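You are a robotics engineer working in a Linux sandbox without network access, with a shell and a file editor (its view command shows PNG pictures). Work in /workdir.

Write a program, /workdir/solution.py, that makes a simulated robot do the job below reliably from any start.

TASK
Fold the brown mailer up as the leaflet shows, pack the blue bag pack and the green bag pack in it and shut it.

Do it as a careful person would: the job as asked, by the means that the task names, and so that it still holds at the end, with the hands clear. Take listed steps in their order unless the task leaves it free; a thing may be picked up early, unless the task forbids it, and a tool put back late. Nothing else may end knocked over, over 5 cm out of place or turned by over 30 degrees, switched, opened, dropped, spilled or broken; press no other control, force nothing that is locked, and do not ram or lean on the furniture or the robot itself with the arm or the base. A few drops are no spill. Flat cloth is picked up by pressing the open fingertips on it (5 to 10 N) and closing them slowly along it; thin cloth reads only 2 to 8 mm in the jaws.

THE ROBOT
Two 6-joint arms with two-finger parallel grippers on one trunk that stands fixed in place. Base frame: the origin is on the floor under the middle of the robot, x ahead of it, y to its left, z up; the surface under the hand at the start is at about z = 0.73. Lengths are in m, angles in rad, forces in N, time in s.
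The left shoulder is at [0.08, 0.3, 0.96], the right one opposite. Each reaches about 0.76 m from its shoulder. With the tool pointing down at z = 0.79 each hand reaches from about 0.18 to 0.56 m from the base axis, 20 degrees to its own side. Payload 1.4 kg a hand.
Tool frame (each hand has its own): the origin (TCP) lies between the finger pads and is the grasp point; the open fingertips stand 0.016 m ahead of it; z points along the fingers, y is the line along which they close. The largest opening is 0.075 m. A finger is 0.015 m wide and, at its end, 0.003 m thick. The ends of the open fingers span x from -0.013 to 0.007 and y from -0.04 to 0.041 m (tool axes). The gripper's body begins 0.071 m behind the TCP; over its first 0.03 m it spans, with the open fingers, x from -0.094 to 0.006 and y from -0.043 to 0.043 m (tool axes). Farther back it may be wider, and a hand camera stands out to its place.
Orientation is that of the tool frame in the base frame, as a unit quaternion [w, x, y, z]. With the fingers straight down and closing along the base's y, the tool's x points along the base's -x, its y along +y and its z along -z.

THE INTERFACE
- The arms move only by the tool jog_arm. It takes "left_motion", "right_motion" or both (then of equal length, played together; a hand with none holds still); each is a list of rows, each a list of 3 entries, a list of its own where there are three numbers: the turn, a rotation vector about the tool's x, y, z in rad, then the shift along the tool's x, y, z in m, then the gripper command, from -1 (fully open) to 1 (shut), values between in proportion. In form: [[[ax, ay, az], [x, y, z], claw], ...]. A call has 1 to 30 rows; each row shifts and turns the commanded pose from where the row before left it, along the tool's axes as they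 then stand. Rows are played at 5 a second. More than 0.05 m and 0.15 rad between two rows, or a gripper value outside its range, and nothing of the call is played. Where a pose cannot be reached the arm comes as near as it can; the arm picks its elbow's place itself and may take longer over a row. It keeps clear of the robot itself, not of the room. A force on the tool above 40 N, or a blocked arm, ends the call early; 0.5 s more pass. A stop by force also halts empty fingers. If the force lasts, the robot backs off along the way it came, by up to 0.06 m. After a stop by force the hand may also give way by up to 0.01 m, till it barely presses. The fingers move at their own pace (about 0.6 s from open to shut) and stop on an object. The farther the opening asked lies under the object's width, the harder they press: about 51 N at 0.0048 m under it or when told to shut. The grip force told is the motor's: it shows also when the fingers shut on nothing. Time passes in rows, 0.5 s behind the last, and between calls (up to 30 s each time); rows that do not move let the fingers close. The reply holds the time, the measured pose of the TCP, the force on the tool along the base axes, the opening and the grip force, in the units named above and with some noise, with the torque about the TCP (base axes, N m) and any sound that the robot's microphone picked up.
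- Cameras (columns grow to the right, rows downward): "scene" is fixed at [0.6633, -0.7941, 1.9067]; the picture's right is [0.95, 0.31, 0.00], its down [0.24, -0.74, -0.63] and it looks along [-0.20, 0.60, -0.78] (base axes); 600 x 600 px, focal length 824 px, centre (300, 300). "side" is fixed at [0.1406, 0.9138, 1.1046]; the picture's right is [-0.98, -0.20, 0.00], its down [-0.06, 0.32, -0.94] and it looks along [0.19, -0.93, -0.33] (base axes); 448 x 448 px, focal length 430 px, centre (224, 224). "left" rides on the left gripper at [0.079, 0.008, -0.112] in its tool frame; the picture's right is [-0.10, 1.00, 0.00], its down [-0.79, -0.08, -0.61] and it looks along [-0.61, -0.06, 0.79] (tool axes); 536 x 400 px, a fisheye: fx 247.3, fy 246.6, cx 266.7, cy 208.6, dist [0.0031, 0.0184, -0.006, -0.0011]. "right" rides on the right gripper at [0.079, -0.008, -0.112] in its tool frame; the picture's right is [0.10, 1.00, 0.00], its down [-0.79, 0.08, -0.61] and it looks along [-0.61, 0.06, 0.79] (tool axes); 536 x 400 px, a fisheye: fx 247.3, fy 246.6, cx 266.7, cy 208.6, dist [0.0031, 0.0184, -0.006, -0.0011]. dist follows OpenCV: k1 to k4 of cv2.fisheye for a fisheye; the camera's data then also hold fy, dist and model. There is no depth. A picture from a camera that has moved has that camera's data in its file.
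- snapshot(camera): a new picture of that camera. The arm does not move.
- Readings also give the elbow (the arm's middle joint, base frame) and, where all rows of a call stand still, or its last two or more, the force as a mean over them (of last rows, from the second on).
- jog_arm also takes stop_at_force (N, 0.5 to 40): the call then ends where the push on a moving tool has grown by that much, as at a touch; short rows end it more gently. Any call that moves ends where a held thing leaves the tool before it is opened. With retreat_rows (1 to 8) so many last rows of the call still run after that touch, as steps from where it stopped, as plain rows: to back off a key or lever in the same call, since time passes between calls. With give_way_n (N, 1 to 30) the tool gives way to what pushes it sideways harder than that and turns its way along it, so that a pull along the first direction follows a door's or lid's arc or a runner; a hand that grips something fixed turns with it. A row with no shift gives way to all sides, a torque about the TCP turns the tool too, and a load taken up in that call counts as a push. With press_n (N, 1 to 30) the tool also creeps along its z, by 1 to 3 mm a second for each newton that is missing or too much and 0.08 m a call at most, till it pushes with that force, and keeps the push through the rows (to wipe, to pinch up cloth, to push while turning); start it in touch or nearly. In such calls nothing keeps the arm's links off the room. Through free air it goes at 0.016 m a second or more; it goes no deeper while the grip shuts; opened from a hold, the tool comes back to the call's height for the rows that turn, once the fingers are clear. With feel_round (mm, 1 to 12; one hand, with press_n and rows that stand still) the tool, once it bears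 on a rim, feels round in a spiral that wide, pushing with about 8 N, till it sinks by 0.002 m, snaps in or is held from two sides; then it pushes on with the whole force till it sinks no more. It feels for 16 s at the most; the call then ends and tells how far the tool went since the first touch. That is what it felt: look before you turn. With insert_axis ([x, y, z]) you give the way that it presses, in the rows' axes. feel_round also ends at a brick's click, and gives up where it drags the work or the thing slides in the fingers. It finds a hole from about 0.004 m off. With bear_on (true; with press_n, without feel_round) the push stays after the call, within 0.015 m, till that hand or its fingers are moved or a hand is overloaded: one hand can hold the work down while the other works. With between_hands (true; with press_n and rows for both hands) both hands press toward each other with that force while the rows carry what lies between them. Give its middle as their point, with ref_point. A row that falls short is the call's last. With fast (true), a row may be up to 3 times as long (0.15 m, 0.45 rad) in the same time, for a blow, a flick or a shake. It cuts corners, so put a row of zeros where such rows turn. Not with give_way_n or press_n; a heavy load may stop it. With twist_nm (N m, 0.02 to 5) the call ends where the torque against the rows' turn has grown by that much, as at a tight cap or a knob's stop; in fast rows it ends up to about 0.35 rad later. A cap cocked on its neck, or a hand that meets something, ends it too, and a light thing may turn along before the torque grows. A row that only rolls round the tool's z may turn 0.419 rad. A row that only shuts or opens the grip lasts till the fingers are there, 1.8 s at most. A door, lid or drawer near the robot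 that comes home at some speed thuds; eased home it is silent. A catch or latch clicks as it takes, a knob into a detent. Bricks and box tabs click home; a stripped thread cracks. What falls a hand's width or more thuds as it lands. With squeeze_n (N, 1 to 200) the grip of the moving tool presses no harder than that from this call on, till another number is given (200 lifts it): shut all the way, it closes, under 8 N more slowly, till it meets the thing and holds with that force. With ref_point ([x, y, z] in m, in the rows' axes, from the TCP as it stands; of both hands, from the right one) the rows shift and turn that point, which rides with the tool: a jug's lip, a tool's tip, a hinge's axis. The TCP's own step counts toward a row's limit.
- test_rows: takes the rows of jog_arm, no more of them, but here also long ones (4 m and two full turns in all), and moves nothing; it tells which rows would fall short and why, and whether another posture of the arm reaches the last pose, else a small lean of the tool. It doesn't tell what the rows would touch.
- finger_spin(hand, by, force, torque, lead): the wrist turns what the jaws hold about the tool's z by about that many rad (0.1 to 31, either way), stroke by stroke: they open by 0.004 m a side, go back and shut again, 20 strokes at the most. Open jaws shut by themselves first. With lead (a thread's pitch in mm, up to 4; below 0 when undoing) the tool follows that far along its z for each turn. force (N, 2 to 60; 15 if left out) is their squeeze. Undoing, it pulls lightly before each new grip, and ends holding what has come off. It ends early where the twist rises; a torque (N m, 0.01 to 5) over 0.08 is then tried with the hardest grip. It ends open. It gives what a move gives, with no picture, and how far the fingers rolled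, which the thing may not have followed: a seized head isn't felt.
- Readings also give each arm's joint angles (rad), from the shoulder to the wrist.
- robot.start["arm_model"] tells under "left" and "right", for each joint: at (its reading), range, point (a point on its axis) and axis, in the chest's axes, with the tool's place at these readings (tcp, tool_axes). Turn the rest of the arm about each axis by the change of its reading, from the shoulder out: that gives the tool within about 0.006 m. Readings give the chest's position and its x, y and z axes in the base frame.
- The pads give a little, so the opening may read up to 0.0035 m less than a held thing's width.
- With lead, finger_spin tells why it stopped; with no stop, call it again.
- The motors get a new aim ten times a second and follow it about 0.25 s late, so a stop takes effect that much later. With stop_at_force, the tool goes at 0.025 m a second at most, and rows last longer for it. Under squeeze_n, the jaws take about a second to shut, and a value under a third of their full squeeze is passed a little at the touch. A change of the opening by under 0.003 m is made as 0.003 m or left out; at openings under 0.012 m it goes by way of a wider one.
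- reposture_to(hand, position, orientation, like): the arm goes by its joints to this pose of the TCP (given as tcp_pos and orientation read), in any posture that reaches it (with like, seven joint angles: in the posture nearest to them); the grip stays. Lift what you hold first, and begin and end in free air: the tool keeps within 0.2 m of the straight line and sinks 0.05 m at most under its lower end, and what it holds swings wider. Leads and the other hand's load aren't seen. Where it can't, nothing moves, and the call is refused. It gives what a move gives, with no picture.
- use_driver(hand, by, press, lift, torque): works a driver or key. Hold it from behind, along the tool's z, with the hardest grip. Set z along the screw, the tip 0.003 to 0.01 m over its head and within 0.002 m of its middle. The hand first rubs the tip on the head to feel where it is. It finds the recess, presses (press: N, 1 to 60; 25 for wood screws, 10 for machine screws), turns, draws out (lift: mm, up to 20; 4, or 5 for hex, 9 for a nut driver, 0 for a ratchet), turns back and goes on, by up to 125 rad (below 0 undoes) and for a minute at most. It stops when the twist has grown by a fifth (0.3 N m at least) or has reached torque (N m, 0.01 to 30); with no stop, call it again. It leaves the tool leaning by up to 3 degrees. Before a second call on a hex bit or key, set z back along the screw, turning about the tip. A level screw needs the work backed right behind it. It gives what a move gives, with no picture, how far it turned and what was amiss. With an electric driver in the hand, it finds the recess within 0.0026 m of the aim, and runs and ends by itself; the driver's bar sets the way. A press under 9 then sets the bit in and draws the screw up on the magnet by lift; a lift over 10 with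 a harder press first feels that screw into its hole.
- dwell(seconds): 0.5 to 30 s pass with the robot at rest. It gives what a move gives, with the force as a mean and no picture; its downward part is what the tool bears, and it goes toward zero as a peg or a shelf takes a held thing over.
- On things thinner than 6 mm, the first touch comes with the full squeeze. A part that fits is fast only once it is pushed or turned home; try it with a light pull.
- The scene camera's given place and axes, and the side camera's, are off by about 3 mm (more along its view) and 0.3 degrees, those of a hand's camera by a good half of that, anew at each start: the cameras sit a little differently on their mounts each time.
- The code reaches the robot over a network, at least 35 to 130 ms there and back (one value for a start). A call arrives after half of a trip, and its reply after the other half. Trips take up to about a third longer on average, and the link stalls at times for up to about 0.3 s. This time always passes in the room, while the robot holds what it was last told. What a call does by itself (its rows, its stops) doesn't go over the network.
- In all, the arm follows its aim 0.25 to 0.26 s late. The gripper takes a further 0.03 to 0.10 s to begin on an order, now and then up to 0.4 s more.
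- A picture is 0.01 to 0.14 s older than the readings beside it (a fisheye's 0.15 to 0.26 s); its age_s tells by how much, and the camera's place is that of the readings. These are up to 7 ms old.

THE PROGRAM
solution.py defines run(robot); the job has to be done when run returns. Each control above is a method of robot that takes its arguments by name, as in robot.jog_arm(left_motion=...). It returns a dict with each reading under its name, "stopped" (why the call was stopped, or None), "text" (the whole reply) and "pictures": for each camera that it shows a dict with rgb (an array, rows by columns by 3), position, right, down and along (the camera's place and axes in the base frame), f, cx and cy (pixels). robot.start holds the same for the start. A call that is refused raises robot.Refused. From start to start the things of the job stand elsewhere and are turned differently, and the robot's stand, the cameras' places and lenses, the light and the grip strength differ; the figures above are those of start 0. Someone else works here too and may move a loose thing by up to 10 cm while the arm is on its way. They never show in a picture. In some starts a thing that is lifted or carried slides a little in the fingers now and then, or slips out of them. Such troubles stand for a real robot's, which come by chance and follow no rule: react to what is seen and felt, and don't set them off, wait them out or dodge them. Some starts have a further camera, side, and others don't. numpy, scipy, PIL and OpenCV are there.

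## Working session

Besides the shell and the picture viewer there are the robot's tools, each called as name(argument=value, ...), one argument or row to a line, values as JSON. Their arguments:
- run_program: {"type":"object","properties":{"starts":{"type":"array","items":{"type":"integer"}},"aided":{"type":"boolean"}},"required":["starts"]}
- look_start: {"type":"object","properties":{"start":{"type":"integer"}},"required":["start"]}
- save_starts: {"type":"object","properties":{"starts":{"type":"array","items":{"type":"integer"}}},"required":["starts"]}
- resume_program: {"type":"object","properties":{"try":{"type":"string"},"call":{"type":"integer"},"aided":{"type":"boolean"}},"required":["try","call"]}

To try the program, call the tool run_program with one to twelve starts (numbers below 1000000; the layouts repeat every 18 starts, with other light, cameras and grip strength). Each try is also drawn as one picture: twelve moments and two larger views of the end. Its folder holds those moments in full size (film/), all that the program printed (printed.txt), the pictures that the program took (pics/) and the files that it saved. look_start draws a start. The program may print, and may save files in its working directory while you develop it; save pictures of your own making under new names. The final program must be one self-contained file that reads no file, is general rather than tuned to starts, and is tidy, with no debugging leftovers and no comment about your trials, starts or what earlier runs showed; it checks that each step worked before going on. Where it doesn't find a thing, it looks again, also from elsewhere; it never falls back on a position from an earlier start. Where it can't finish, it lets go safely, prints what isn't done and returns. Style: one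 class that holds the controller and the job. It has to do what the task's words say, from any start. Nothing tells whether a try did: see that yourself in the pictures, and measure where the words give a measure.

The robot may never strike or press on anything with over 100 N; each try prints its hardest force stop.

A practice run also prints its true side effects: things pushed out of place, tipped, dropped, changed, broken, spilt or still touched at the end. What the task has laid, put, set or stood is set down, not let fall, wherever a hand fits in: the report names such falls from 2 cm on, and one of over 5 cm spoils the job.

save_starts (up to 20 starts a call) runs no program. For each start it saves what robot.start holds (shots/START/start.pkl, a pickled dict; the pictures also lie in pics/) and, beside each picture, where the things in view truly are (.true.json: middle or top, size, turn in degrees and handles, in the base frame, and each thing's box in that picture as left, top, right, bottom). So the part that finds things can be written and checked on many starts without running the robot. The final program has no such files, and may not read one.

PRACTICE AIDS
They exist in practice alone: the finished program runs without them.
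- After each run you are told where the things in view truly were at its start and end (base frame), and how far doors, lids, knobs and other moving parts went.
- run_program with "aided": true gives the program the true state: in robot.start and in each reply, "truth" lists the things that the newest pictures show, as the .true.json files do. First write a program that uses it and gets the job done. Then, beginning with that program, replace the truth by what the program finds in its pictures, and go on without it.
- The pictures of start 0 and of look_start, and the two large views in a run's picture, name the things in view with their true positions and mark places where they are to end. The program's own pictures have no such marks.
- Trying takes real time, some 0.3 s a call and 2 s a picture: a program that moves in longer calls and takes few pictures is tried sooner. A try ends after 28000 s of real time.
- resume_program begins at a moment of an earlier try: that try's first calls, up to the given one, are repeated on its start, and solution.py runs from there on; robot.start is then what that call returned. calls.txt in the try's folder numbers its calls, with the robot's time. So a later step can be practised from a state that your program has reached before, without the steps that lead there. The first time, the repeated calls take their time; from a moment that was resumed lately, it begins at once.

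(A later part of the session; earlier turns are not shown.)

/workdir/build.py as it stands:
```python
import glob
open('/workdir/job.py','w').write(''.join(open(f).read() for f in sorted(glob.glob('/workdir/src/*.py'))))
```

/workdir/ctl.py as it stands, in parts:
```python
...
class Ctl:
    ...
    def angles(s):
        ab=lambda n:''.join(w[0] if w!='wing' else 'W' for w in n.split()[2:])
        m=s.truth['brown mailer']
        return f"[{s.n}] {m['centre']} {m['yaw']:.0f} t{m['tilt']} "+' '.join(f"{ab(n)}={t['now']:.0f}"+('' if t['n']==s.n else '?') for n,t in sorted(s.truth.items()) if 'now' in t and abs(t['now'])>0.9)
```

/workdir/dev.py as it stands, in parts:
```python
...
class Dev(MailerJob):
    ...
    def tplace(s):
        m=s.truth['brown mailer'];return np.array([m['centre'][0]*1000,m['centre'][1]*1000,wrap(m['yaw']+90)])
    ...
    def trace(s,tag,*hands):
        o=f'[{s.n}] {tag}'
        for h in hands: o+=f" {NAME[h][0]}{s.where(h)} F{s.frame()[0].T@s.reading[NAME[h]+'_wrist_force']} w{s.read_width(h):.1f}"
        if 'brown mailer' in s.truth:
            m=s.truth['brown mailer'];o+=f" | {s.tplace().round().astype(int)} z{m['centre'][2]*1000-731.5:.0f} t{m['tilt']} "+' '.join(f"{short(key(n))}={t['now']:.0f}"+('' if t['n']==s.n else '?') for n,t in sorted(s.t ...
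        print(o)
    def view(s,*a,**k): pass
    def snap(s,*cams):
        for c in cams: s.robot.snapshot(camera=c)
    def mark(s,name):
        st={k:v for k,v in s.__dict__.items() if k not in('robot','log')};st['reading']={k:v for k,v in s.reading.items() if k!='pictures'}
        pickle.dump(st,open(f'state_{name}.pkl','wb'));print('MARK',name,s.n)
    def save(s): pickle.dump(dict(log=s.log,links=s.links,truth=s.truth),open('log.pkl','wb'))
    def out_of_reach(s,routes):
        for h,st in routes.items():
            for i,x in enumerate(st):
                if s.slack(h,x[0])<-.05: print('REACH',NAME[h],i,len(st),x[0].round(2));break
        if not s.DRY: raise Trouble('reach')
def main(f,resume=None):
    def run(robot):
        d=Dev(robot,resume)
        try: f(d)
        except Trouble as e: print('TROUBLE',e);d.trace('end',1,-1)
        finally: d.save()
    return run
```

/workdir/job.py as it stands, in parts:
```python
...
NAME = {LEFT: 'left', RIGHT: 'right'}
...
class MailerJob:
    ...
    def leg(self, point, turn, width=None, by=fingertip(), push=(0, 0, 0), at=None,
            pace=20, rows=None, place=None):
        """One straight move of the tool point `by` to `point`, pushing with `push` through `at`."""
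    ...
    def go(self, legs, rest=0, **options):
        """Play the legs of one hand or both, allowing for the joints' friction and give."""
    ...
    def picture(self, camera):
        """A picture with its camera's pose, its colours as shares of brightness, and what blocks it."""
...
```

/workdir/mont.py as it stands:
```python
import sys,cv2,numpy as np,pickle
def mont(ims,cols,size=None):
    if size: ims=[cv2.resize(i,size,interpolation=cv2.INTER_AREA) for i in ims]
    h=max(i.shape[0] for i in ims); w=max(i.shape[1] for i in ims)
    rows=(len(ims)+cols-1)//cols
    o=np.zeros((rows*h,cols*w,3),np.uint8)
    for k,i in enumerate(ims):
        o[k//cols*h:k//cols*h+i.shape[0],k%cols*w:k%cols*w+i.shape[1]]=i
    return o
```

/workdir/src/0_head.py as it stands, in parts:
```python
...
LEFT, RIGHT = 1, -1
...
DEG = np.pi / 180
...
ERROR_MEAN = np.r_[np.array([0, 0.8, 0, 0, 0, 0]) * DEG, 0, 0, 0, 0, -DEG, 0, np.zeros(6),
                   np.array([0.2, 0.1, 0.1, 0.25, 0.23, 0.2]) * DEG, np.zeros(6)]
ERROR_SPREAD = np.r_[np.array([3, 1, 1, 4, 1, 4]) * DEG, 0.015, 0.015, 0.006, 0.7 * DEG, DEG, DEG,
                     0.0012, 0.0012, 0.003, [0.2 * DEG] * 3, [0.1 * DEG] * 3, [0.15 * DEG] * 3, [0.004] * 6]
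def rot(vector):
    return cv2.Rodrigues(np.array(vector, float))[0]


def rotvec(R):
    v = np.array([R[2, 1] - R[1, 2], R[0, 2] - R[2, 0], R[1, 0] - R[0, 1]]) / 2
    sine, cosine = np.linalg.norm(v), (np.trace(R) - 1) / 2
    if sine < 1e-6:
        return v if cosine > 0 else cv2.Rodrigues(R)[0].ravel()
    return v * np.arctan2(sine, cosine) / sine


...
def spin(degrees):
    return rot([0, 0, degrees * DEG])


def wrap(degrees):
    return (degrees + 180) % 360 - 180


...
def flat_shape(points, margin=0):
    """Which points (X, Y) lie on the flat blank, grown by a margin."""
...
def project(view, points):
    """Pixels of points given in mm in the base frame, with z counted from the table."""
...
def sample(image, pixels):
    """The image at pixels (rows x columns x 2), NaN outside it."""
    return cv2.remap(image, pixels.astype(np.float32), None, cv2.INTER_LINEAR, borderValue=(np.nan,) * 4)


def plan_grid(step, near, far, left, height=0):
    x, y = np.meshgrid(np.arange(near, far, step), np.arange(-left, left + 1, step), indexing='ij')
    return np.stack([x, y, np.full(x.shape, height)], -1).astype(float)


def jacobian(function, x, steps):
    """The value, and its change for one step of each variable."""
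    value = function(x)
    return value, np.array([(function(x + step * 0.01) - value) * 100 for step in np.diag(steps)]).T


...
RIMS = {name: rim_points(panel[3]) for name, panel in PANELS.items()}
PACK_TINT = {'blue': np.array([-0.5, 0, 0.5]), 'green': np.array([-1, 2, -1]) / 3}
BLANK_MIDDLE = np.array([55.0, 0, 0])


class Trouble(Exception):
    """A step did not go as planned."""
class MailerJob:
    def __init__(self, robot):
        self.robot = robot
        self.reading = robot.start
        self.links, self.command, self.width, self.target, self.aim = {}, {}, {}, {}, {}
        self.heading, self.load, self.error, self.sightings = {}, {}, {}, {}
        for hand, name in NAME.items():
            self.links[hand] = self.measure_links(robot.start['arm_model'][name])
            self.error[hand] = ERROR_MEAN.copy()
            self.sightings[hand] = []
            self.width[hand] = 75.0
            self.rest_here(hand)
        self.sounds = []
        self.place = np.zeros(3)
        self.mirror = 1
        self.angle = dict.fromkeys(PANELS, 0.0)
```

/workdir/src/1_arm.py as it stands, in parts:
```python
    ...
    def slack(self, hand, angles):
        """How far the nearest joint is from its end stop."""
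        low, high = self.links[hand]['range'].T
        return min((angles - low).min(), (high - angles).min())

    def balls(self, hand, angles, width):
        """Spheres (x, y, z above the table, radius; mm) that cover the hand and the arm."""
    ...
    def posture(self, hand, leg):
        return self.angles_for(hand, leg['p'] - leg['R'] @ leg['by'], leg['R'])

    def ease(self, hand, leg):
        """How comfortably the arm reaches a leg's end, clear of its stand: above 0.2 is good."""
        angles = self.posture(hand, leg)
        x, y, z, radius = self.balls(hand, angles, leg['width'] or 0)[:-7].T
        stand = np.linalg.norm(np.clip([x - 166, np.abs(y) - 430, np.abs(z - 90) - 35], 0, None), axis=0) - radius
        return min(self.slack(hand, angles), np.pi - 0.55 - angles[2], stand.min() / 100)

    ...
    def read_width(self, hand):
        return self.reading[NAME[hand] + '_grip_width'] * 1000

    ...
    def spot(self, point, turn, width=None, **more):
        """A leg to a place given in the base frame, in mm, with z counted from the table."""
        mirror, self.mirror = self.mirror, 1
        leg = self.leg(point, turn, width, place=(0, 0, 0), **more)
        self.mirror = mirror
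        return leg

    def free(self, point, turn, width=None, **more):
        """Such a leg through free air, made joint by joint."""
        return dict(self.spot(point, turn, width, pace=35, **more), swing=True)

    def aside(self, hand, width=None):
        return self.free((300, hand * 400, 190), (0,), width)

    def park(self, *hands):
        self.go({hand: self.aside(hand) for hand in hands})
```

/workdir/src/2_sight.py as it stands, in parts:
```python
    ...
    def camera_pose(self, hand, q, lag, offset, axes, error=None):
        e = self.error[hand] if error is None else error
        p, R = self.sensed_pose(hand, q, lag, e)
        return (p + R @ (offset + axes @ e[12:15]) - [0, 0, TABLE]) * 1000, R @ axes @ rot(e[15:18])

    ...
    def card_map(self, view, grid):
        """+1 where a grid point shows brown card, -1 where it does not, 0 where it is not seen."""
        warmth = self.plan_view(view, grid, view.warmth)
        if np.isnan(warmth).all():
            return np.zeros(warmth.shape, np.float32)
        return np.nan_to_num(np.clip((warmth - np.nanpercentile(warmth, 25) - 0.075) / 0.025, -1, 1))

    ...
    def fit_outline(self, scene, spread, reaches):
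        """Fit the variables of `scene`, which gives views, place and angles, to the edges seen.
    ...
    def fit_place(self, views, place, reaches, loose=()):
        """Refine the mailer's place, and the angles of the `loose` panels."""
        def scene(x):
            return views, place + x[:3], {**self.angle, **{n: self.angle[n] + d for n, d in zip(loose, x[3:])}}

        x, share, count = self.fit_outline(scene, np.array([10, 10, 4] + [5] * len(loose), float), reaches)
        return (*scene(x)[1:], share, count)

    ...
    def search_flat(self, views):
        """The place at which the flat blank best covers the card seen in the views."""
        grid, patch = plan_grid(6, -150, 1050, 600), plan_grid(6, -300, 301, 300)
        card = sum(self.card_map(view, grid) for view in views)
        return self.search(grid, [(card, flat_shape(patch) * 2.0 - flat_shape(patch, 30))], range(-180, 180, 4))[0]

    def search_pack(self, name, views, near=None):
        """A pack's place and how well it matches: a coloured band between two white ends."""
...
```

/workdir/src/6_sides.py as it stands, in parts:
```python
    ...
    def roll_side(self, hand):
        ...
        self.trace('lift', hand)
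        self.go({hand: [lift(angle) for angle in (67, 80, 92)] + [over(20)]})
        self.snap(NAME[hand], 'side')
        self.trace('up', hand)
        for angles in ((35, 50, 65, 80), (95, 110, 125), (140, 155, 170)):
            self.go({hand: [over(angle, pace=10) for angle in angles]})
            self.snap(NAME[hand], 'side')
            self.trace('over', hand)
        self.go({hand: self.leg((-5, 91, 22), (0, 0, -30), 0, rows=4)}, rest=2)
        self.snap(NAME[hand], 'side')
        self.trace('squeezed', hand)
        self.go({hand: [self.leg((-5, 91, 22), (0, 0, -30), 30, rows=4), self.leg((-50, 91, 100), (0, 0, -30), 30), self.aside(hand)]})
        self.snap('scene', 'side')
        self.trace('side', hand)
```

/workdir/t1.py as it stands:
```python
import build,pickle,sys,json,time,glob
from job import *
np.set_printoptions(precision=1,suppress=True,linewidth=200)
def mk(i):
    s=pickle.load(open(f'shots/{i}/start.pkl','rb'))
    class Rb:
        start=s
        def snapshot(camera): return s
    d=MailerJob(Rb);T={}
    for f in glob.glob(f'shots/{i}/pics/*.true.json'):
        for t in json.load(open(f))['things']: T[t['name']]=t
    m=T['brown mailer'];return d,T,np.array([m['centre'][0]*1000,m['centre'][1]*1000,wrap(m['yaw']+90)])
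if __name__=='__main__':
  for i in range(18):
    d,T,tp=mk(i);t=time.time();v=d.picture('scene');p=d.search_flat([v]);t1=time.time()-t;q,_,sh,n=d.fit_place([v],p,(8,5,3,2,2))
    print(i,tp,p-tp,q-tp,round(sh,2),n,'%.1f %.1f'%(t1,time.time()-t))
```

View /workdir/v/a.png

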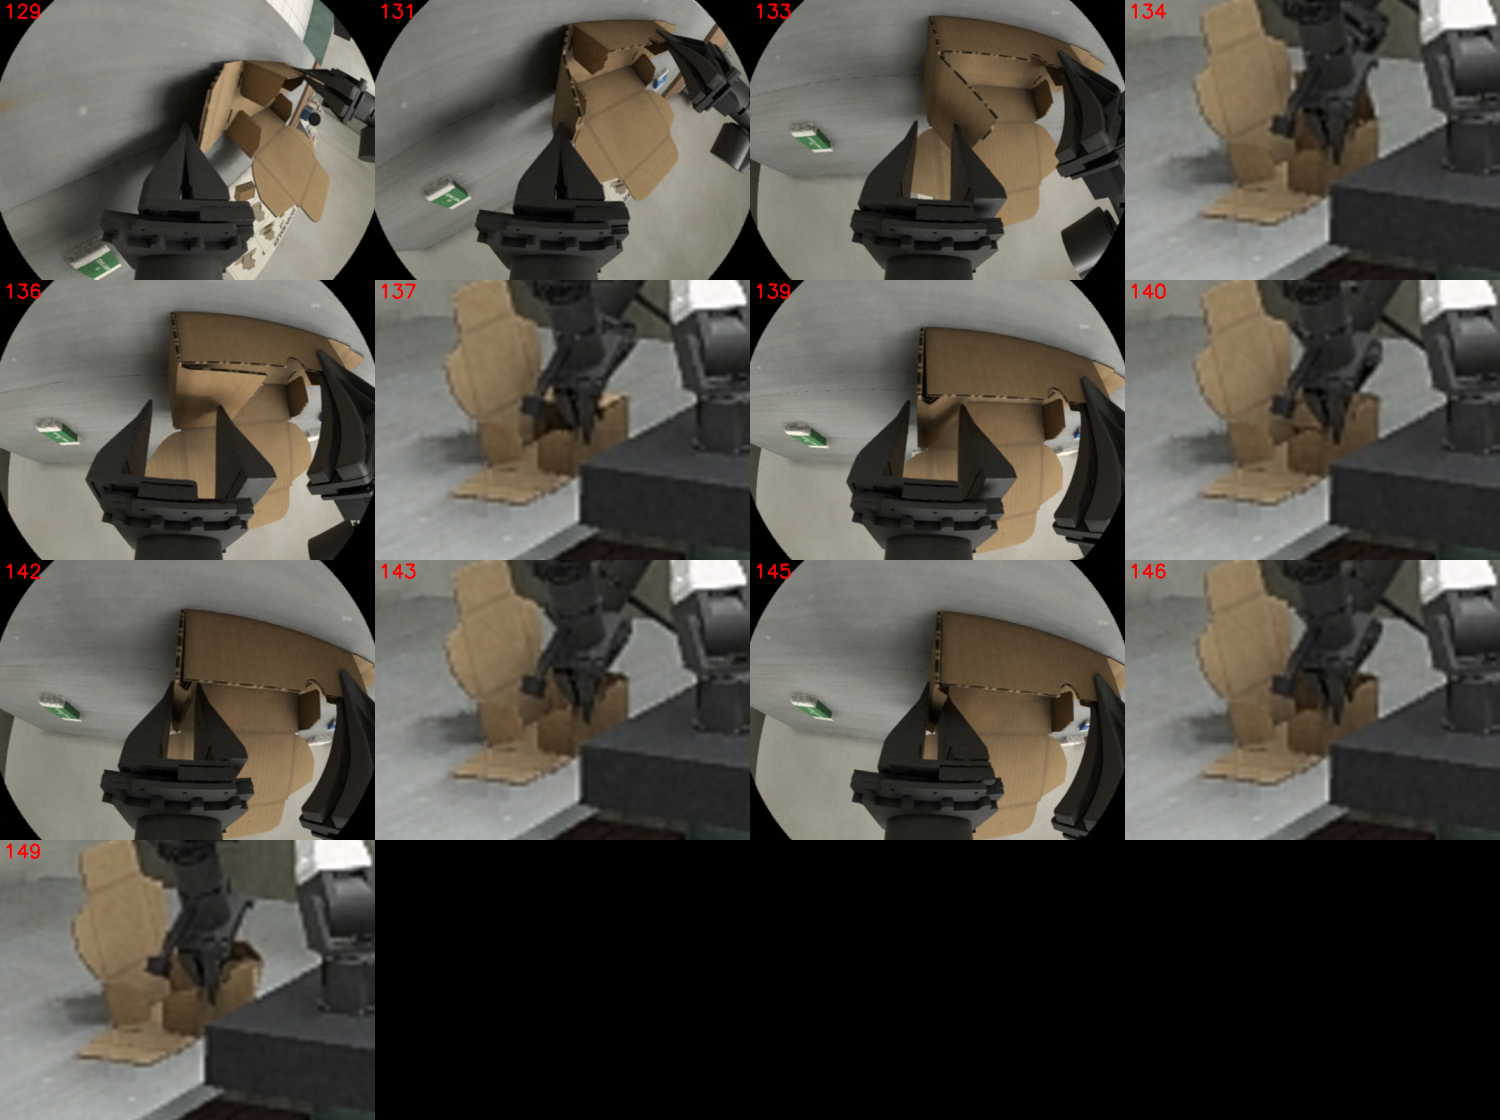

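```bash
cd /workdir && python - <<'E'
s=open('src/6_sides.py').read()
s=s.replace("""        self.go({hand: self.leg((-5, 91, 22), (0, 0, -30), 0, rows=4)}, rest=2)
        self.snap(NAME[hand], 'side')
        self.trace('squeezed', hand)
""","""        self.mark('rolled')
        self.seat_side(hand)

    def seat_side(self, hand):
        self.go({hand: self.leg((-5, 91, 30), (0, 0, -30), 0, rows=6)}, rest=2, squeeze_n=10)
        self.snap(NAME[hand], 'side')
        self.trace('squeezed', hand)
        for force in (10, 18, 26):
            self.go({hand: self.leg((-5, 91, 25), (0, 0, -30), 0, push=(0, 0, -force), rows=4)}, rest=2)
            self.snap(NAME[hand], 'side')
            self.trace('pushed', hand)
        self.go({hand: self.leg((-5, 91, 22), (0, 0, -30), 0, rows=4)}, rest=2, squeeze_n=200)
        self.snap(NAME[hand], 'side')
        self.trace('hard', hand)
""")
open('src/6_sides.py','w').write(s)
E
python build.py
```

```text
(no output)
```

resume_program(
  try="036_start14",
  call=123,
  aided=true,
)

```text
start 14: the program ran to its end; ended at 520 s after 30 calls; force stops 0; side effects: order box is still touched; order box front is still touched; order box right side is still touched; order box right inner is still touched; picture: runs/038_start14/film.png
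truly, at the start (base frame, m): brown mailer middle [0.445, -0.003, 0.731], turned -71.0 degrees; blue bag pack middle [0.562, 0.377, 0.738], turned 42.0 degrees; brown mailer inside top [0.449, -0.002, 0.733], turned -71.0 degrees; green bag pack middle [0.608, -0.293, 0.738], turned 153.0 degrees; brown mailer left inner wall middle [0.383, 0.175, 0.731], turned to 0.0 degrees (shut 90.0, open 0.0); brown mailer right inner wall middle [0.507, -0.18, 0.731], turned to 0.0 degrees (shut 90.0, open 0.0); brown mailer right front ear middle [0.405, -0.137, 0.731], turned to -0.0 degrees (shut 90.0, open 0.0)
truly, at the end (base frame, m): brown mailer middle [0.405, -0.005, 0.731], turned -86.0 degrees; blue bag pack middle [0.562, 0.377, 0.738], turned 42.0 degrees; green bag pack middle [0.608, -0.326, 0.738], turned -179.0 degrees; brown mailer right front ear middle [0.381, -0.097, 0.759], turned to 89.5 degrees (shut 90.0, open 0.0); brown mailer right outer wall middle [0.411, -0.098, 0.761], turned to 89.6 degrees (shut 90.0, open 0.0); brown mailer right inner wall middle [0.41, -0.087, 0.766], turned to 114.5 degrees (shut 90.0, open 0.0); brown mailer left front ear middle [0.369, 0.077, 0.759], turned to 103.3 degrees (shut 90.0, open 0.0); brown mailer right wall top middle [0.411, -0.096, 0.793], turned to 54.1 degrees (shut 90.0, open 0.0); brown mailer right back ear middle [0.447, -0.093, 0.764], turned to 89.4 degrees (shut 90.0, open 0.0); brown mailer front wall middle [0.352, -0.008, 0.761], turned to 91.0 degrees (shut 90.0, open 0.0); brown mailer left back ear middle [0.436, 0.084, 0.764], turned to 96.6 degrees (shut 90.0, open 0.0); brown mailer left outer wall middle [0.397, 0.118, 0.732], turned to 0.8 degrees (shut 90.0, open 0.0); brown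 mailer back wall middle [0.465, -0.001, 0.761], turned to 78.2 degrees (shut 90.0, open 0.0); brown mailer left wall top middle [0.395, 0.151, 0.732], turned to 0.5 degrees (shut 90.0, open 0.0); brown mailer right lid wing middle [0.489, -0.103, 0.841], turned to 0.5 degrees (shut 90.0, open 0.0); brown mailer left inner wall middle [0.393, 0.183, 0.733], turned to -0.0 degrees (shut 90.0, open 0.0)
truly, parts that move: brown mailer left inner wall turns from 90 (shut) to 0 (open) degrees: 0 at the start, 0 to 0 on the way, -0 at the end; brown mailer right inner wall turns from 90 (shut) to 0 (open) degrees: 0 at the start, 0 to 114.5 on the way, 114.5 at the end; brown mailer right front ear turns from 90 (shut) to 0 (open) degrees: -0 at the start, -0 to 103.5 on the way, 89.5 at the end; brown mailer left front ear turns from 90 (shut) to 0 (open) degrees: 103.4 at the start, 103.3 to 103.4 on the way, 103.3 at the end; brown mailer front wall turns from 90 (shut) to 0 (open) degrees: 90.2 at the start, 89.5 to 91.1 on the way, 91 at the end; brown mailer left back ear turns from 90 (shut) to 0 (open) degrees: 96.7 at the start, 96.6 to 96.7 on the way, 96.6 at the end; brown mailer left outer wall turns from 90 (shut) to 0 (open) degrees: 0.3 at the start, 0.3 to 8.8 on the way, 0.8 at the end; brown mailer right lid wing turns from 90 (shut) to 0 (open) degrees: 0.5 at the start, 0.5 to 0.5 on the way, 0.5 at the end
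[126] tipped r[-12.9 247.    8.5] F[0.9 1.  1.9] w0.0 | [405  -3   4] z14 t9 back=75 front=90 Lbe=97 Lfe=103 Lo=9 Rbe=86? Rfe=103
[129] under r[ -6.7 193.5  22. ] F[ 4.5  3.1 -2.5] w0.0 | [405  -4   4] z0 t0 back=75 front=91 Lbe=97 Lfe=103 Rbe=86 Rfe=103 Ri=7 Ro=14 Rt=8
[131] lift r[ -9.1 149.3  84.6] F[ 2.8  2.  -0.4] w0.0 | [405  -4   4] z0 t0 back=75 front=91 Lbe=97 Lfe=103 Rbe=86 Rfe=103 Ri=7 Ro=50 Rt=8
[134] up r[-1.7 91.  96.8] F[-4.8  4.5  1.6] w30.6 | [405  -4   4] z-0 t0 back=75 front=91 Lbe=97 Lfe=103 Rbe=92 Rfe=103 Ri=12 Ro=91 Rt=15
[137] over r[-1.5 77.8 65. ] F[1.1 0.6 5.3] w58.0 | [405  -4   4] z-0 t0 back=75 front=91 Lbe=97 Lfe=103 Rbe=98 Rfe=104 Ri=22 Ro=91 Rt=63
[140] over r[-0.9 77.2 37.6] F[-3.3  1.2  2.4] w43.9 | [405  -4   4] z-0 t0 back=75 front=91 Lbe=97 Lfe=103 Rbe=89 Rfe=101 Ri=77 Ro=88 Rt=58
[143] over r[-0.5 82.6 35.1] F[-5.9 -2.8 15.6] w19.3 | [405  -4   4] z-0 t0 back=75 front=91 Lbe=97 Lfe=103 Rbe=89 Rfe=93 Ri=109 Ro=89 Rt=50
MARK rolled 143
[146] squeezed r[-0.6 81.3 35.6] F[ 2.4 -3.2 -2.8] w20.2 | [405  -4   4] z0 t0 back=76 front=91 Lbe=97 Lfe=103 Rbe=89 Rfe=93 Ri=110 Ro=89 Rt=47
[149] pushed r[-0.1 82.4 32.5] F[-2.3  0.2 17.9] w19.8 | [405  -4   4] z-0 t0 back=77 front=91 Lbe=97 Lfe=103 Rbe=89 Rfe=93 Ri=112 Ro=89 Rt=48
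[152] pushed r[-4.3 85.5 19.1] F[ 1.5 -2.1 15.7] w19.8 | [405  -4   4] z-0 t0 back=77 front=91 Lbe=97 Lfe=103 Rbe=89 Rfe=92 Ri=113 Ro=90 Rt=52
STOP 153 stopped in row 6 (right hand): the arm was blocked; the commanded pose is now the measured one []
TROUBLE stopped in row 6 (right hand): the arm was blocked; the commanded pose is now the measured one
[153] end l[-54.4 -46.6  36.1] F[-1.  -1.2 -1. ] w2.5 r[-9.5 83.3  4. ] F[-0.3 -0.6  3.7] w19.3 | [405  -5   4] z0 t0 back=78 front=91 Lbe=97 Lfe=103 Rbe=89 Rfe=90 Ri=114 Ro=90 Rt=54
```

```bash
cd /workdir
cat > s1.py <<'E'
from t1 import *
from mont import mont
ims=[]
for i in range(18):
    d,T,tp=mk(i);v=d.picture('scene')
    g=plan_grid(4,100,950,750);im=np.nan_to_num(sample(v.lens['rgb'].astype(np.float32),project(v,g)))[::-1,::-1,::-1].astype(np.uint8).copy()
    for y in(-480,0,480): cv2.circle(im,(int((750-y)/4),int((950-380)/4)),3,(0,0,255),-1)
    cv2.putText(im,str(i),(3,20),0,.7,(0,0,255),2);ims.append(im)
    print(i,tp.round(),v.origin.round(),[(n[:5],(np.array(t['centre'][:2])*1000).round().tolist(),t['yaw']) for n,t in T.items() if 'mailer' not in n and 'goal' not in n], 'side' in d.robot.start['pictures'])
cv2.imwrite('v/a.png',mont(ims,4))
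E
python s1.py
```

```text
0 [349.  43. 158.] [ 663. -794. 1177.] [('blue ', [283.0, 397.0], 19.0), ('green', [537.0, -73.0], 99.0)] True
1 [295. -28. -33.] [ 323.  720. 1163.] [('blue ', [411.0, 255.0], 143.0), ('green', [487.0, -384.0], 65.0)] True
2 [435. -49. -68.] [ -472. -1546.  1377.] [('blue ', [552.0, 258.0], -71.0), ('green', [317.0, -287.0], -96.0)] True
3 [485. -23.   0.] [ 81. 994. 824.] [('blue ', [484.0, 349.0], 135.0), ('green', [613.0, -371.0], -159.0)] True
4 [333. -14.  20.] [  868. -1328.  1108.] [('blue ', [328.0, 343.0], 163.0), ('green', [518.0, -204.0], 70.0)] True
5 [ 353.  128. -128.] [  86. 1365. 1142.] [('blue ', [431.0, 421.0], 2.0), ('green', [402.0, -294.0], 122.0)] True
6 [421. -64. -60.] [161. 582. 889.] [('blue ', [547.0, 271.0], -121.0), ('green', [423.0, -384.0], -179.0)] True
7 [428. -45.  14.] [ 308. -729.  836.] [('blue ', [487.0, 255.0], 167.0), ('green', [616.0, -266.0], 96.0)] True
8 [447.  58. -51.] [ 215. -600.  790.] [('blue ', [526.0, 361.0], -81.0), ('green', [437.0, -307.0], 57.0)] True
9 [533. -47. 137.] [562. 655. 689.] [('blue ', [489.0, 256.0], -22.0), ('green', [354.0, -359.0], 30.0)] True
10 [370.  41. -17.] [ 190. -504.  921.] [('blue ', [437.0, 379.0], 4.0), ('green', [503.0, -232.0], -156.0)] True
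11 [447. -26. -33.] [ -381. -1222.  1017.] [('blue ', [602.0, 293.0], 4.0), ('green', [431.0, -418.0], 2.0)] True
12 [422. 109. 109.] [642. 580. 916.] [('blue ', [526.0, 440.0], -21.0), ('green', [292.0, -182.0], 158.0)] True
13 [429. -93. 127.] [817. 529. 760.] [('blue ', [465.0, 280.0], 61.0), ('green', [364.0, -437.0], -19.0)] True
14 [445.  -3.  19.] [ 119. -508.  962.] [('blue ', [562.0, 377.0], 42.0), ('green', [608.0, -293.0], 153.0)] True
15 [390.  56. -14.] [  94. -500.  932.] [('blue ', [593.0, 278.0], 113.0), ('green', [508.0, -186.0], 145.0)] True
16 [ 508. -143.  119.] [ 248.  429. 1007.] [('blue ', [609.0, 276.0], 138.0), ('green', [580.0, -358.0], -87.0)] True
17 [479.  60.  32.] [  94. -355.  966.] [('blue ', [535.0, 454.0], -46.0), ('green', [481.0, -231.0], -61.0)] True
```

View /workdir/v/a.png

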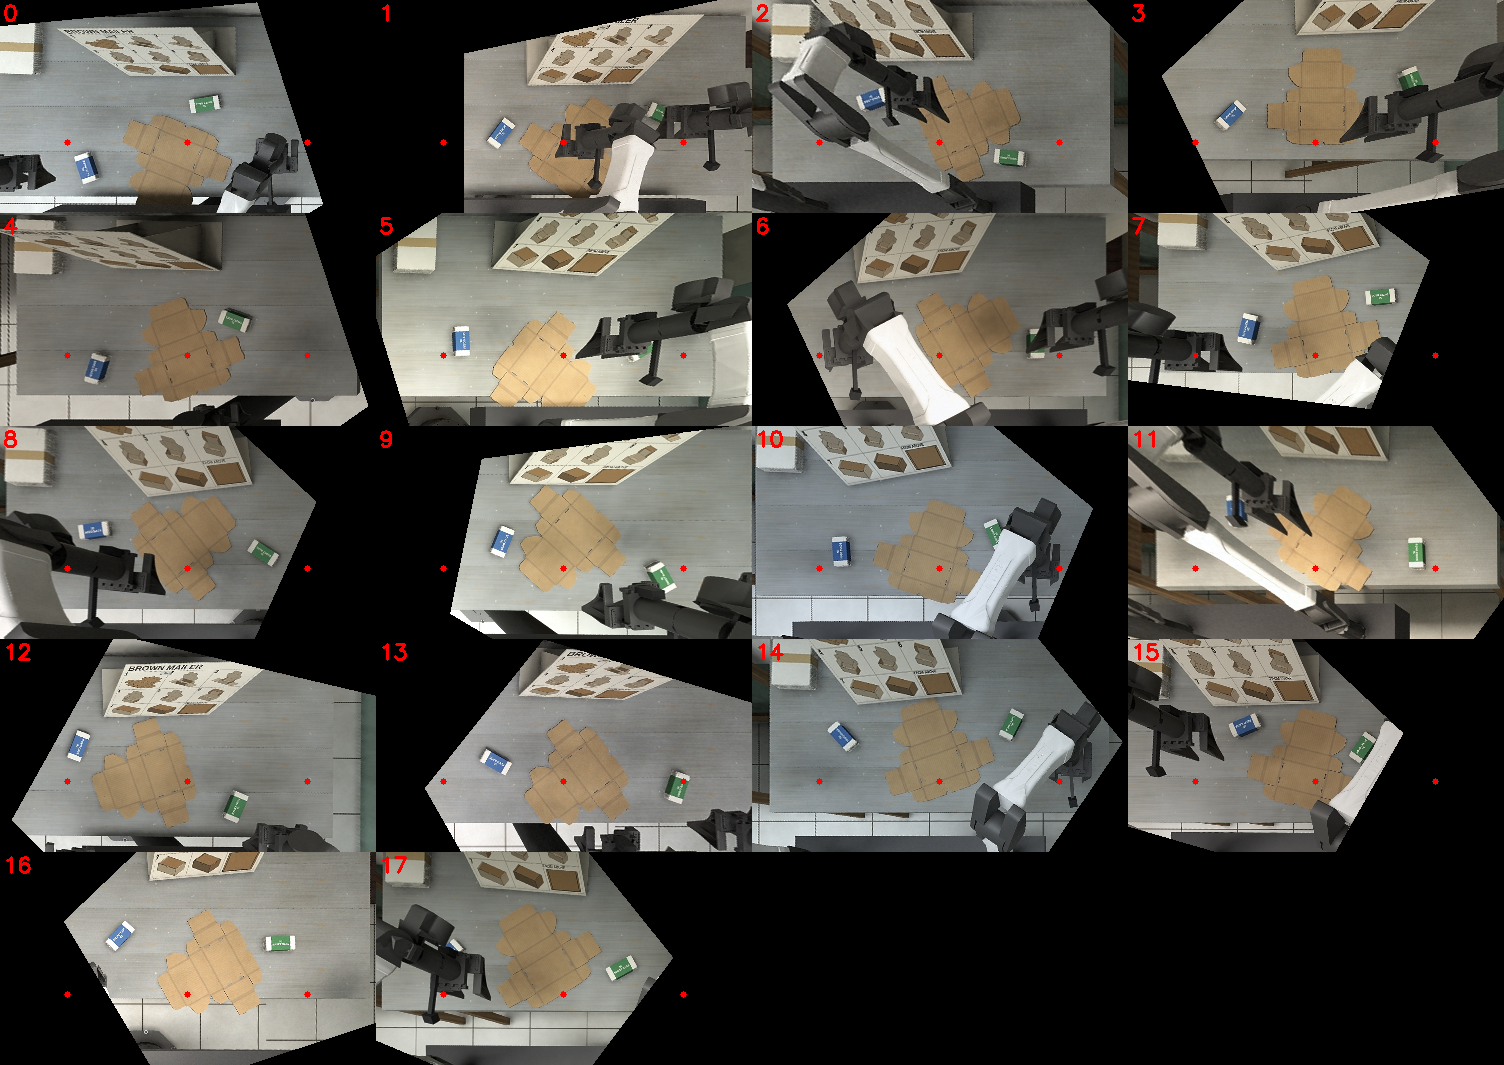

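```bash
cd /workdir && python - <<'E'
s=open('src/1_arm.py').read()
s=s.replace("return min(self.slack(hand, angles), np.pi - 0.55 - angles[2], stand.min() / 100)","return min(self.slack(hand, angles), angles[2] - 0.25, stand.min() / 100)")
open('src/1_arm.py','w').write(s)
E
cat > s2.py <<'E'
from t1 import *
for i in range(18):
    d,T,tp=mk(i)
    if i==0: print(d.links[1]['range'])
    o=[]
    for n,h in(('blue bag pack',1),('green bag pack',-1)):
        c=np.array(T[n]['centre'])*1000;best=[]
        for z in (4,110):
          r=[]
          for heel in (T[n]['yaw'],T[n]['yaw']+180):
            for pitch in(0,-15,-30,12):
                l=d.spot((c[0],c[1],z),(heel,0,pitch),75);r.append((round(d.ease(h,l),2),round(wrap(heel)),pitch))
          best.append(max(r))
        o.append((c[:2].round(),best))
    print(i,o)
d,T,tp=mk(14)
for x in(500,550,580,600,620,650):
    print(x,[[round(d.posture(1,d.spot((x,300,4),(heel,0,p),75))[2],2) for p in(0,-15,-30)] for heel in(0,45,90)])
E
python s2.py
```

```text
[[-2.6  3. ]
 [-1.5  2.1]
 [ 0.   3.1]
 [-1.5  1.5]
 [ 0.   3.1]
 [-2.1  2.1]]
0 [(array([283., 397.]), [(np.float64(0.52), 19, 12), (np.float64(0.72), 19, 0)]), (array([537., -73.]), [(np.float64(0.59), 99, -30), (np.float64(0.25), 99, -30)])]
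1 [(array([411., 255.]), [(np.float64(0.99), -37, -15), (np.float64(0.88), -37, -15)]), (array([ 487., -384.]), [(np.float64(0.75), 65, 0), (np.float64(0.59), 65, -30)])]
2 [(array([552., 258.]), [(np.float64(0.85), -71, -30), (np.float64(0.56), -71, -30)]), (array([ 317., -287.]), [(np.float64(0.76), 84, 12), (np.float64(0.73), 84, 0)])]
3 [(array([484., 349.]), [(np.float64(1.1), -45, -30), (np.float64(0.92), -45, -30)]), (array([ 613., -371.]), [(np.float64(0.94), 21, -30), (np.float64(0.79), 21, -30)])]
4 [(array([328., 343.]), [(np.float64(0.84), -17, 12), (np.float64(0.77), -17, -15)]), (array([ 518., -204.]), [(np.float64(1.0), 70, -30), (np.float64(0.76), 70, -30)])]
5 [(array([431., 421.]), [(np.float64(1.16), 2, -15), (np.float64(0.96), 2, -30)]), (array([ 402., -294.]), [(np.float64(0.97), -58, 0), (np.float64(0.94), -58, -30)])]
6 [(array([547., 271.]), [(np.float64(0.92), 59, -30), (np.float64(0.64), 59, -30)]), (array([ 423., -384.]), [(np.float64(1.07), 1, -15), (np.float64(0.89), 1, -15)])]
7 [(array([487., 255.]), [(np.float64(1.12), -13, -15), (np.float64(1.13), -13, -30)]), (array([ 616., -266.]), [(np.float64(-0.58), 96, 0), (np.float64(-0.78), 96, 0)])]
8 [(array([526., 361.]), [(np.float64(0.62), 99, 12), (np.float64(0.35), -81, -15)]), (array([ 437., -307.]), [(np.float64(1.05), 57, -15), (np.float64(0.92), 57, -30)])]
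9 [(array([489., 256.]), [(np.float64(1.1), -22, -15), (np.float64(1.16), -22, -30)]), (array([ 354., -359.]), [(np.float64(0.98), 30, 0), (np.float64(0.89), 30, -15)])]
10 [(array([437., 379.]), [(np.float64(1.13), 4, -15), (np.float64(0.93), 4, -30)]), (array([ 503., -232.]), [(np.float64(1.13), 24, -30), (np.float64(1.17), 24, -30)])]
11 [(array([602., 293.]), [(np.float64(1.08), 4, -30), (np.float64(0.97), 4, -30)]), (array([ 431., -418.]), [(np.float64(1.16), 2, -15), (np.float64(0.97), 2, -30)])]
12 [(array([526., 440.]), [(np.float64(1.2), -21, -30), (np.float64(0.95), -21, -30)]), (array([ 292., -182.]), [(np.float64(0.61), -22, 12), (np.float64(0.75), -22, -15)])]
13 [(array([465., 280.]), [(np.float64(0.95), 61, -15), (np.float64(0.81), 61, -30)]), (array([ 364., -437.]), [(np.float64(0.94), -19, 0), (np.float64(0.95), -19, -15)])]
14 [(array([562., 377.]), [(np.float64(1.15), 42, -30), (np.float64(0.93), 42, -30)]), (array([ 608., -293.]), [(np.float64(1.02), -27, -30), (np.float64(0.85), -27, -30)])]
15 [(array([593., 278.]), [(np.float64(0.75), -67, -30), (np.float64(0.43), -67, -30)]), (array([ 508., -186.]), [(np.float64(1.12), -35, -30), (np.float64(0.88), -35, -30)])]
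16 [(array([609., 276.]), [(np.float64(0.9), -42, -30), (np.float64(0.71), -42, -30)]), (array([ 580., -358.]), [(np.float64(0.47), 93, 12), (np.float64(0.12), 93, 12)])]
17 [(array([535., 454.]), [(np.float64(0.89), -46, -30), (np.float64(0.59), -46, -30)]), (array([ 481., -231.]), [(np.float64(0.83), -61, -15), (np.float64(0.68), -61, -30)])]
500 [[np.float64(1.13), np.float64(1.62), np.float64(1.99)], [np.float64(1.22), np.float64(1.57), np.float64(1.83)], [np.float64(1.44), np.float64(1.45), np.float64(1.4)]]
550 [[np.float64(0.29), np.float64(1.28), np.float64(1.72)], [np.float64(0.65), np.float64(1.21), np.float64(1.54)], [np.float64(1.04), np.float64(1.05), np.float64(0.99)]]
580 [[np.float64(-0.45), np.float64(1.01), np.float64(1.54)], [np.float64(-0.31), np.float64(0.92), np.float64(1.33)], [np.float64(0.65), np.float64(0.68), np.float64(0.54)]]
600 [[np.float64(-0.66), np.float64(0.77), np.float64(1.4)], [np.float64(-0.55), np.float64(0.63), np.float64(1.18)], [np.float64(-0.14), np.float64(-0.11), np.float64(-0.22)]]
620 [[np.float64(-0.83), np.float64(0.06), np.float64(1.25)], [np.float64(-0.74), np.float64(-0.16), np.float64(0.99)], [np.float64(-0.44), np.float64(-0.42), np.float64(-0.49)]]
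650 [[np.float64(-1.06), np.float64(-0.48), np.float64(0.98)], [np.float64(-0.98), np.float64(-0.56), np.float64(0.54)], [np.float64(-0.74), np.float64(-0.73), np.float64(-0.78)]]
```

```bash
cd /workdir && cat >> src/2_sight.py <<'E'

    def fit_camera(self, view, reaches):
        """The view as it must have been taken for the mailer to lie at its known place."""
        def scene(x):
            turn, moved = rot(x[3:] * DEG), SimpleNamespace(**vars(view))
            moved.origin, moved.axes = view.origin + x[:3], turn @ view.axes
            moved.balls = np.c_[(view.balls[:, :3] - view.origin) @ turn.T + moved.origin, view.balls[:, 3]]
            return [moved], self.place, self.angle

        x, share, count = self.fit_outline(scene, np.array([15, 15, 10, 4, 4, 4.0]), reaches)
        return scene(x)[0][0], share, count
E
cat > src/3_survey.py <<'E'

    # ---------------------------------------------------------------------- survey

    def find_room(self, view):
        """How far ahead the leaflet stands, from the brown drawings on it; sets the working depth."""
        grid = plan_grid(4, self.place[0], 1000, 400)
        on_blank = flat_shape((grid - [*self.place[:2], 0]) @ spin(self.place[2]), 25)
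        brown = cv2.erode(np.uint8(self.card_map(view, grid) > 0.5), np.ones((3, 3))) & ~on_blank
        rows = np.flatnonzero(np.cumsum(brown.sum(1)) > 12)
        self.limit = grid[rows[0], 0, 0] - 20 if len(rows) else self.blank_middle()[0] + 260
        self.depth = float(np.interp(self.limit, (640, 690, 800, 840), (400, 435, 435, 465)))

    def blank_middle(self):
        return self.place[:2] + spin(self.place[2])[:2] @ BLANK_MIDDLE

    def find_blank(self, *cameras):
        """Set the flat blank's place from new pictures; if it is hidden, move the arms and look again."""
        for y in (400, 520, 250, 400):
            views = [self.picture(camera) for camera in cameras]
            place, _, share, count = self.fit_place(views, self.search_flat(views), (8, 5, 3, 2, 2))
            self.report('blank', place, share, count)
            if share > 0.6 and count > 100:
                self.place = place
                return views
            self.go({hand: self.free((300, hand * y, 230), (0,)) for hand in NAME}, rest=2)
        raise Trouble('the flat mailer is not found')

    def calibrate(self, hand, turns):
        """Learn an arm's errors from pictures of the blank, taken with the hand in several attitudes."""
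        x, y = self.blank_middle()
        x, y = np.clip(x - 20, 340, self.limit - 190), y + hand * 30
        azimuth = np.arctan2(y - hand * 300, x - 80) / DEG
        self.sightings[hand] = []
        for heel, roll, pitch in turns:
            legs = [self.free((x, y, 100), (azimuth + hand * heel * share, hand * roll * share, pitch * share), 75)
                    for share in (1, 0.8, 0.6, 0.4, 0.2)]
            self.go({hand: next((leg for leg in legs if self.ease(hand, leg) > 0.15), legs[-1])}, rest=4)
            view = self.picture(NAME[hand])
            seen, share, count = self.fit_camera(view, (30, 20, 12, 8, 5, 3, 2, 2) if len(self.sightings[hand]) < 2 else (12, 8, 5, 3, 2, 2))
            self.report('camera', seen.origin - view.origin, rotvec(seen.axes @ view.axes.T) / DEG, share, count)
            if share > 0.6 and count > 60:
                self.sightings[hand].append((view.arm, seen.origin, seen.axes))
                self.refit_arm(hand)
        self.park(hand)
        return len(self.sightings[hand]) > 0.7 * len(turns)

    def refit_arm(self, hand):
        def misses(error):
            parts = [(error - ERROR_MEAN) / ERROR_SPREAD]
            for arm, origin, axes in self.sightings[hand]:
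                p, R = self.camera_pose(*arm, error)
                parts += [(p - origin) / 0.7, rotvec(R @ axes.T) / (0.2 * DEG)]
            return np.concatenate(parts)

        for _ in range(2):
            miss, slope = jacobian(misses, self.error[hand], ERROR_SPREAD)
            self.error[hand] = self.error[hand] - ERROR_SPREAD * np.linalg.lstsq(slope, miss, rcond=None)[0]

    def calibrate_arms(self, turns):
        """Calibrate both arms against the scene camera; repeat it if the blank was moved meanwhile."""
        self.park(LEFT, RIGHT)
        self.find_blank('scene')
        for _ in range(3):
            before = self.place
            good = [self.calibrate(hand, turns) for hand in NAME]
            self.find_blank('scene')
            if all(good) and np.abs(self.place - before).max() < 2:
                return
        raise Trouble('the hand cameras do not agree with the scene camera')

    def drag_blank(self, goal):
        """Press the blank with both hands and slide it toward `goal`."""
        grid = plan_grid(10, -110, 270, 210).reshape(-1, 3)
        grid = grid[flat_shape(grid, -22)]
        places = np.linspace(self.place, goal, 13)
        halfway = grid @ spin(places[6, 2]).T + [*places[6, :2], 0]
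        middle = halfway.mean(0)
        hover, stroke = {}, {}
        for hand in NAME:
            point = grid[np.argmin(np.hypot(1.5 * (halfway[:, 0] - self.depth - 10), halfway[:, 1] - middle[1] - hand * 170))]
            path = [spin(place[2]) @ point + [*place[:2], 3] for place in places]
            turn, press = (-hand * 65, 0, -25), np.array([0, 0, -8.0])
            hover[hand] = self.free(path[0] + [0, 0, 40], turn, 0)
            stroke[hand] = ([self.spot(path[0], turn, rows=5), self.spot(path[0], turn, push=press, rows=3)] +
                            [self.spot(b, turn, push=press + 4.5 * (b - a) / (np.linalg.norm(b - a) + 0.3), rows=1)
                             for a, b in zip(path, path[1:])] +
                            [self.spot(path[-1], turn, push=press, rows=2), self.spot(path[-1], turn, rows=2),
                             self.spot(path[-1] + [0, 0, 90], turn, rows=5)])
        self.go(hover)
        self.go(stroke, rest=3)

    def align_blank(self):
        """Bring the blank before the robot, its lid ahead and to one side."""
        side = LEFT if wrap(self.place[2]) > 0 else RIGHT
        goal = np.array([self.depth, -side * 40, side * 62])
        outline = np.vstack([points for points, _ in RIMS.values()])
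        for _ in range(16):
            turn = wrap(goal[2] - self.place[2])
            if abs(turn) < 5 and np.abs(goal - self.place)[:2].max() < 18:
                self.mirror = side
                return
            heading = self.place[2] + np.clip(turn, -35, 35)
            shift = goal[:2] + spin(goal[2])[:2] @ BLANK_MIDDLE - self.blank_middle()
            x, y = self.blank_middle() + np.clip(shift, -70, 70) - spin(heading)[:2] @ BLANK_MIDDLE
            x = min(x, max(self.limit, self.depth + 225) - (outline @ spin(heading)[0]).max())
            self.drag_blank((x, y, heading))
            self.find_blank('scene', 'left', 'right')
        raise Trouble('the mailer cannot be brought before the robot')

    # ----------------------------------------------------------------------- packs

    def find_pack(self, name, hand):
        """Search the table for a pack, first on one hand's side, and return its place."""
        for side, x, y in ((hand, 450, 340), (hand, 340, 420), (hand, 480, 170), (-hand, 450, 340), (-hand, 340, 420)):
            self.go({side: self.free((x, side * y, 200), (0, 0, -15), 75), -side: self.aside(-side)}, rest=3)
            place, score = self.search_pack(name, [self.picture(NAME[side]), self.picture('scene')])
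            self.report('pack', name, place, score)
            if score > 0.58:
                return place
        raise Trouble(f'the {name} pack is not found')

    def pack_grasp(self, hand, place, heels=None):
        """The easiest attitude in which the jaws lie across a pack, and how easy it is."""
        return max((min(self.ease(hand, self.spot((*place[:2], z), (heel, 0, pitch), 75)) for z in (4, 70)) - abs(pitch) / 200,
                    (wrap(heel), 0, pitch)) for heel in (place[2], place[2] + 180) for pitch in (0, -15, -30))

    def grip_pack(self, name, hand, place, offset=0):
        """Look at a pack from above it and close the jaws on it, `offset` from its middle toward the heel."""
        for _ in range(5):
            ease, turn = self.pack_grasp(hand, place)
            if ease < 0.1:
                self.draw_pack_in(hand, place)
                place = self.find_pack(name, hand)
                continue
            self.go({hand: self.free((*place[:2], 70), turn, 75)}, rest=4)
            seen, score = self.search_pack(name, [self.picture(NAME[hand])], place)
            self.report('near', name, seen, score)
            if score < 0.58:
                place = self.find_pack(name, hand)
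                continue
            moved, place = np.hypot(*(seen - place)[:2]) > 20, seen
            if moved:
                continue
            turn = (turn[0] + wrap(2 * (place[2] - turn[0])) / 2, *turn[1:])
            point = np.r_[place[:2], 0] + spin(turn[0])[:, 0] * offset
            self.go({hand: [self.spot(point + [0, 0, 35], turn), self.spot(point + [0, 0, 5], turn, pace=7)]}, rest=1)
            self.go({hand: self.spot(point + [0, 0, 5], turn, 0, rows=7)}, squeeze_n=10)
            self.trace('gripped', hand)
            if 45 < self.read_width(hand) < 60:
                return point, turn
            self.go({hand: [self.spot(point + [0, 0, 5], turn, 75, rows=4), self.spot(point + [0, 0, 70], turn)]})
        raise Trouble(f'the {name} pack cannot be gripped')

    def draw_pack_in(self, hand, place):
        """Slide a pack that lies too far for a grip toward the shoulder, with the fingertips on it."""
        heel = np.arctan2(place[1] - hand * 300, place[0] - 80) / DEG
        turn, top, pull = (heel, 0, -40), np.r_[place[:2], 17], -spin(heel)[:, 0]
        self.go({hand: self.free(top + [0, 0, 40], turn, 0)})
        self.go({hand: [self.spot(top, turn, pace=7), self.spot(top, turn, push=(0, 0, -5), rows=3),
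                        self.spot(top + 70 * pull, turn, push=2 * pull - [0, 0, 5], pace=10),
                        self.spot(top + 70 * pull + [0, 0, 60], turn)]})

    def move_pack_aside(self, name, hand):
        """Lay a pack well to the side, where the folding does not reach it."""
        place = self.find_pack(name, hand)
        hand = LEFT if place[1] > 0 else RIGHT
        goal = np.array([self.depth - 25, hand * 470, 0])
        if any(np.hypot(*(goal - other)[:2]) < 130 for other in self.packs.values()):
            goal += [120, -hand * 40, 0]
        for _ in range(3):
            if abs(place[1]) > 400 and place[0] < goal[0] + 60:
                self.packs[name] = place
                return
            point, turn = self.grip_pack(name, hand, place)
            final = (0, 0, turn[2])
            self.go({hand: [self.spot(point + [0, 0, 15], turn, push=(0, 0, 0.5)), self.spot(goal + [0, 0, 15], final, push=(0, 0, 0.5)),
                            self.spot(goal + [0, 0, 4], final, pace=7)]}, rest=1)
            self.trace('aside', hand)
            self.go({hand: [self.spot(goal + [0, 0, 4], final, 75, rows=4), self.spot(goal + [0, 0, 70], final)]},
                    rest=3, squeeze_n=200)
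            place, score = self.search_pack(name, [self.picture(NAME[hand])], goal * [1, 1, 0])
            self.report('laid', name, place, score)
            if score < 0.58:
                place = self.find_pack(name, hand)
        raise Trouble(f'the {name} pack cannot be moved aside')

    def prepare(self):
        self.park(LEFT, RIGHT)
        self.find_room(self.find_blank('scene')[0])
        self.calibrate_arms(SURVEY_TURNS[:3])
        self.move_pack_aside('blue', LEFT)
        self.move_pack_aside('green', RIGHT)
        self.park(LEFT, RIGHT)
        self.find_blank('scene')
        self.align_blank()
        self.calibrate_arms(SURVEY_TURNS)
E
python - <<'E'
s=open('/workdir/src/0_head.py').read()
s=s.replace("BLANK_MIDDLE = np.array([55.0, 0, 0])\n","""BLANK_MIDDLE = np.array([55.0, 0, 0])
SURVEY_TURNS = [(0, 0, -10), (-65, -30, -10), (75, 30, -10), (75, -30, 0), (30, 0, -40), (-50, 40, -30), (-85, 0, -30)]
""")
s=s.replace("        self.sounds = []\n","        self.sounds, self.packs = [], {}\n")
open('/workdir/src/0_head.py','w').write(s)
s=open('/workdir/dev.py').read()
s=s.replace("    def view(s,*a,**k): pass\n","""    def view(s,*a,**k): pass
    QUIET=()
    def report(s,tag,*a):
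        o=f'[{s.n}] {tag} '+' '.join(f'{x:.2f}' if isinstance(x,(float,np.floating)) else str(x) for x in a)
        if tag=='blank' and 'brown mailer' in s.truth: o+=f' err {(a[0]-s.tplace()+180)%360-180}'
        if tag in('pack','near','laid') and a[0]+' bag pack' in s.truth:
            t=s.truth[a[0]+' bag pack'];o+=f" err {(a[1]-[t['centre'][0]*1000,t['centre'][1]*1000,t['yaw']]+90)%180-90}"
        s.say(o,tag)
    def say(s,o,tag=''):
        open('full.txt','a').write(o+'\\n')
        if not(s.QUIET is True or tag in s.QUIET): print(o)
""").replace("        print(o)\n    def view","        s.say(o,tag)\n    def view")
open('/workdir/dev.py','w').write(s)
E
cat > solution.py <<'E'
import sys,os; sys.path.insert(0,'/workdir')
from dev import *
def f(d):
    d.QUIET=True
    d.prepare();d.mark('ready')
run=main(f)
E
python build.py
```

```text
(no output)
```

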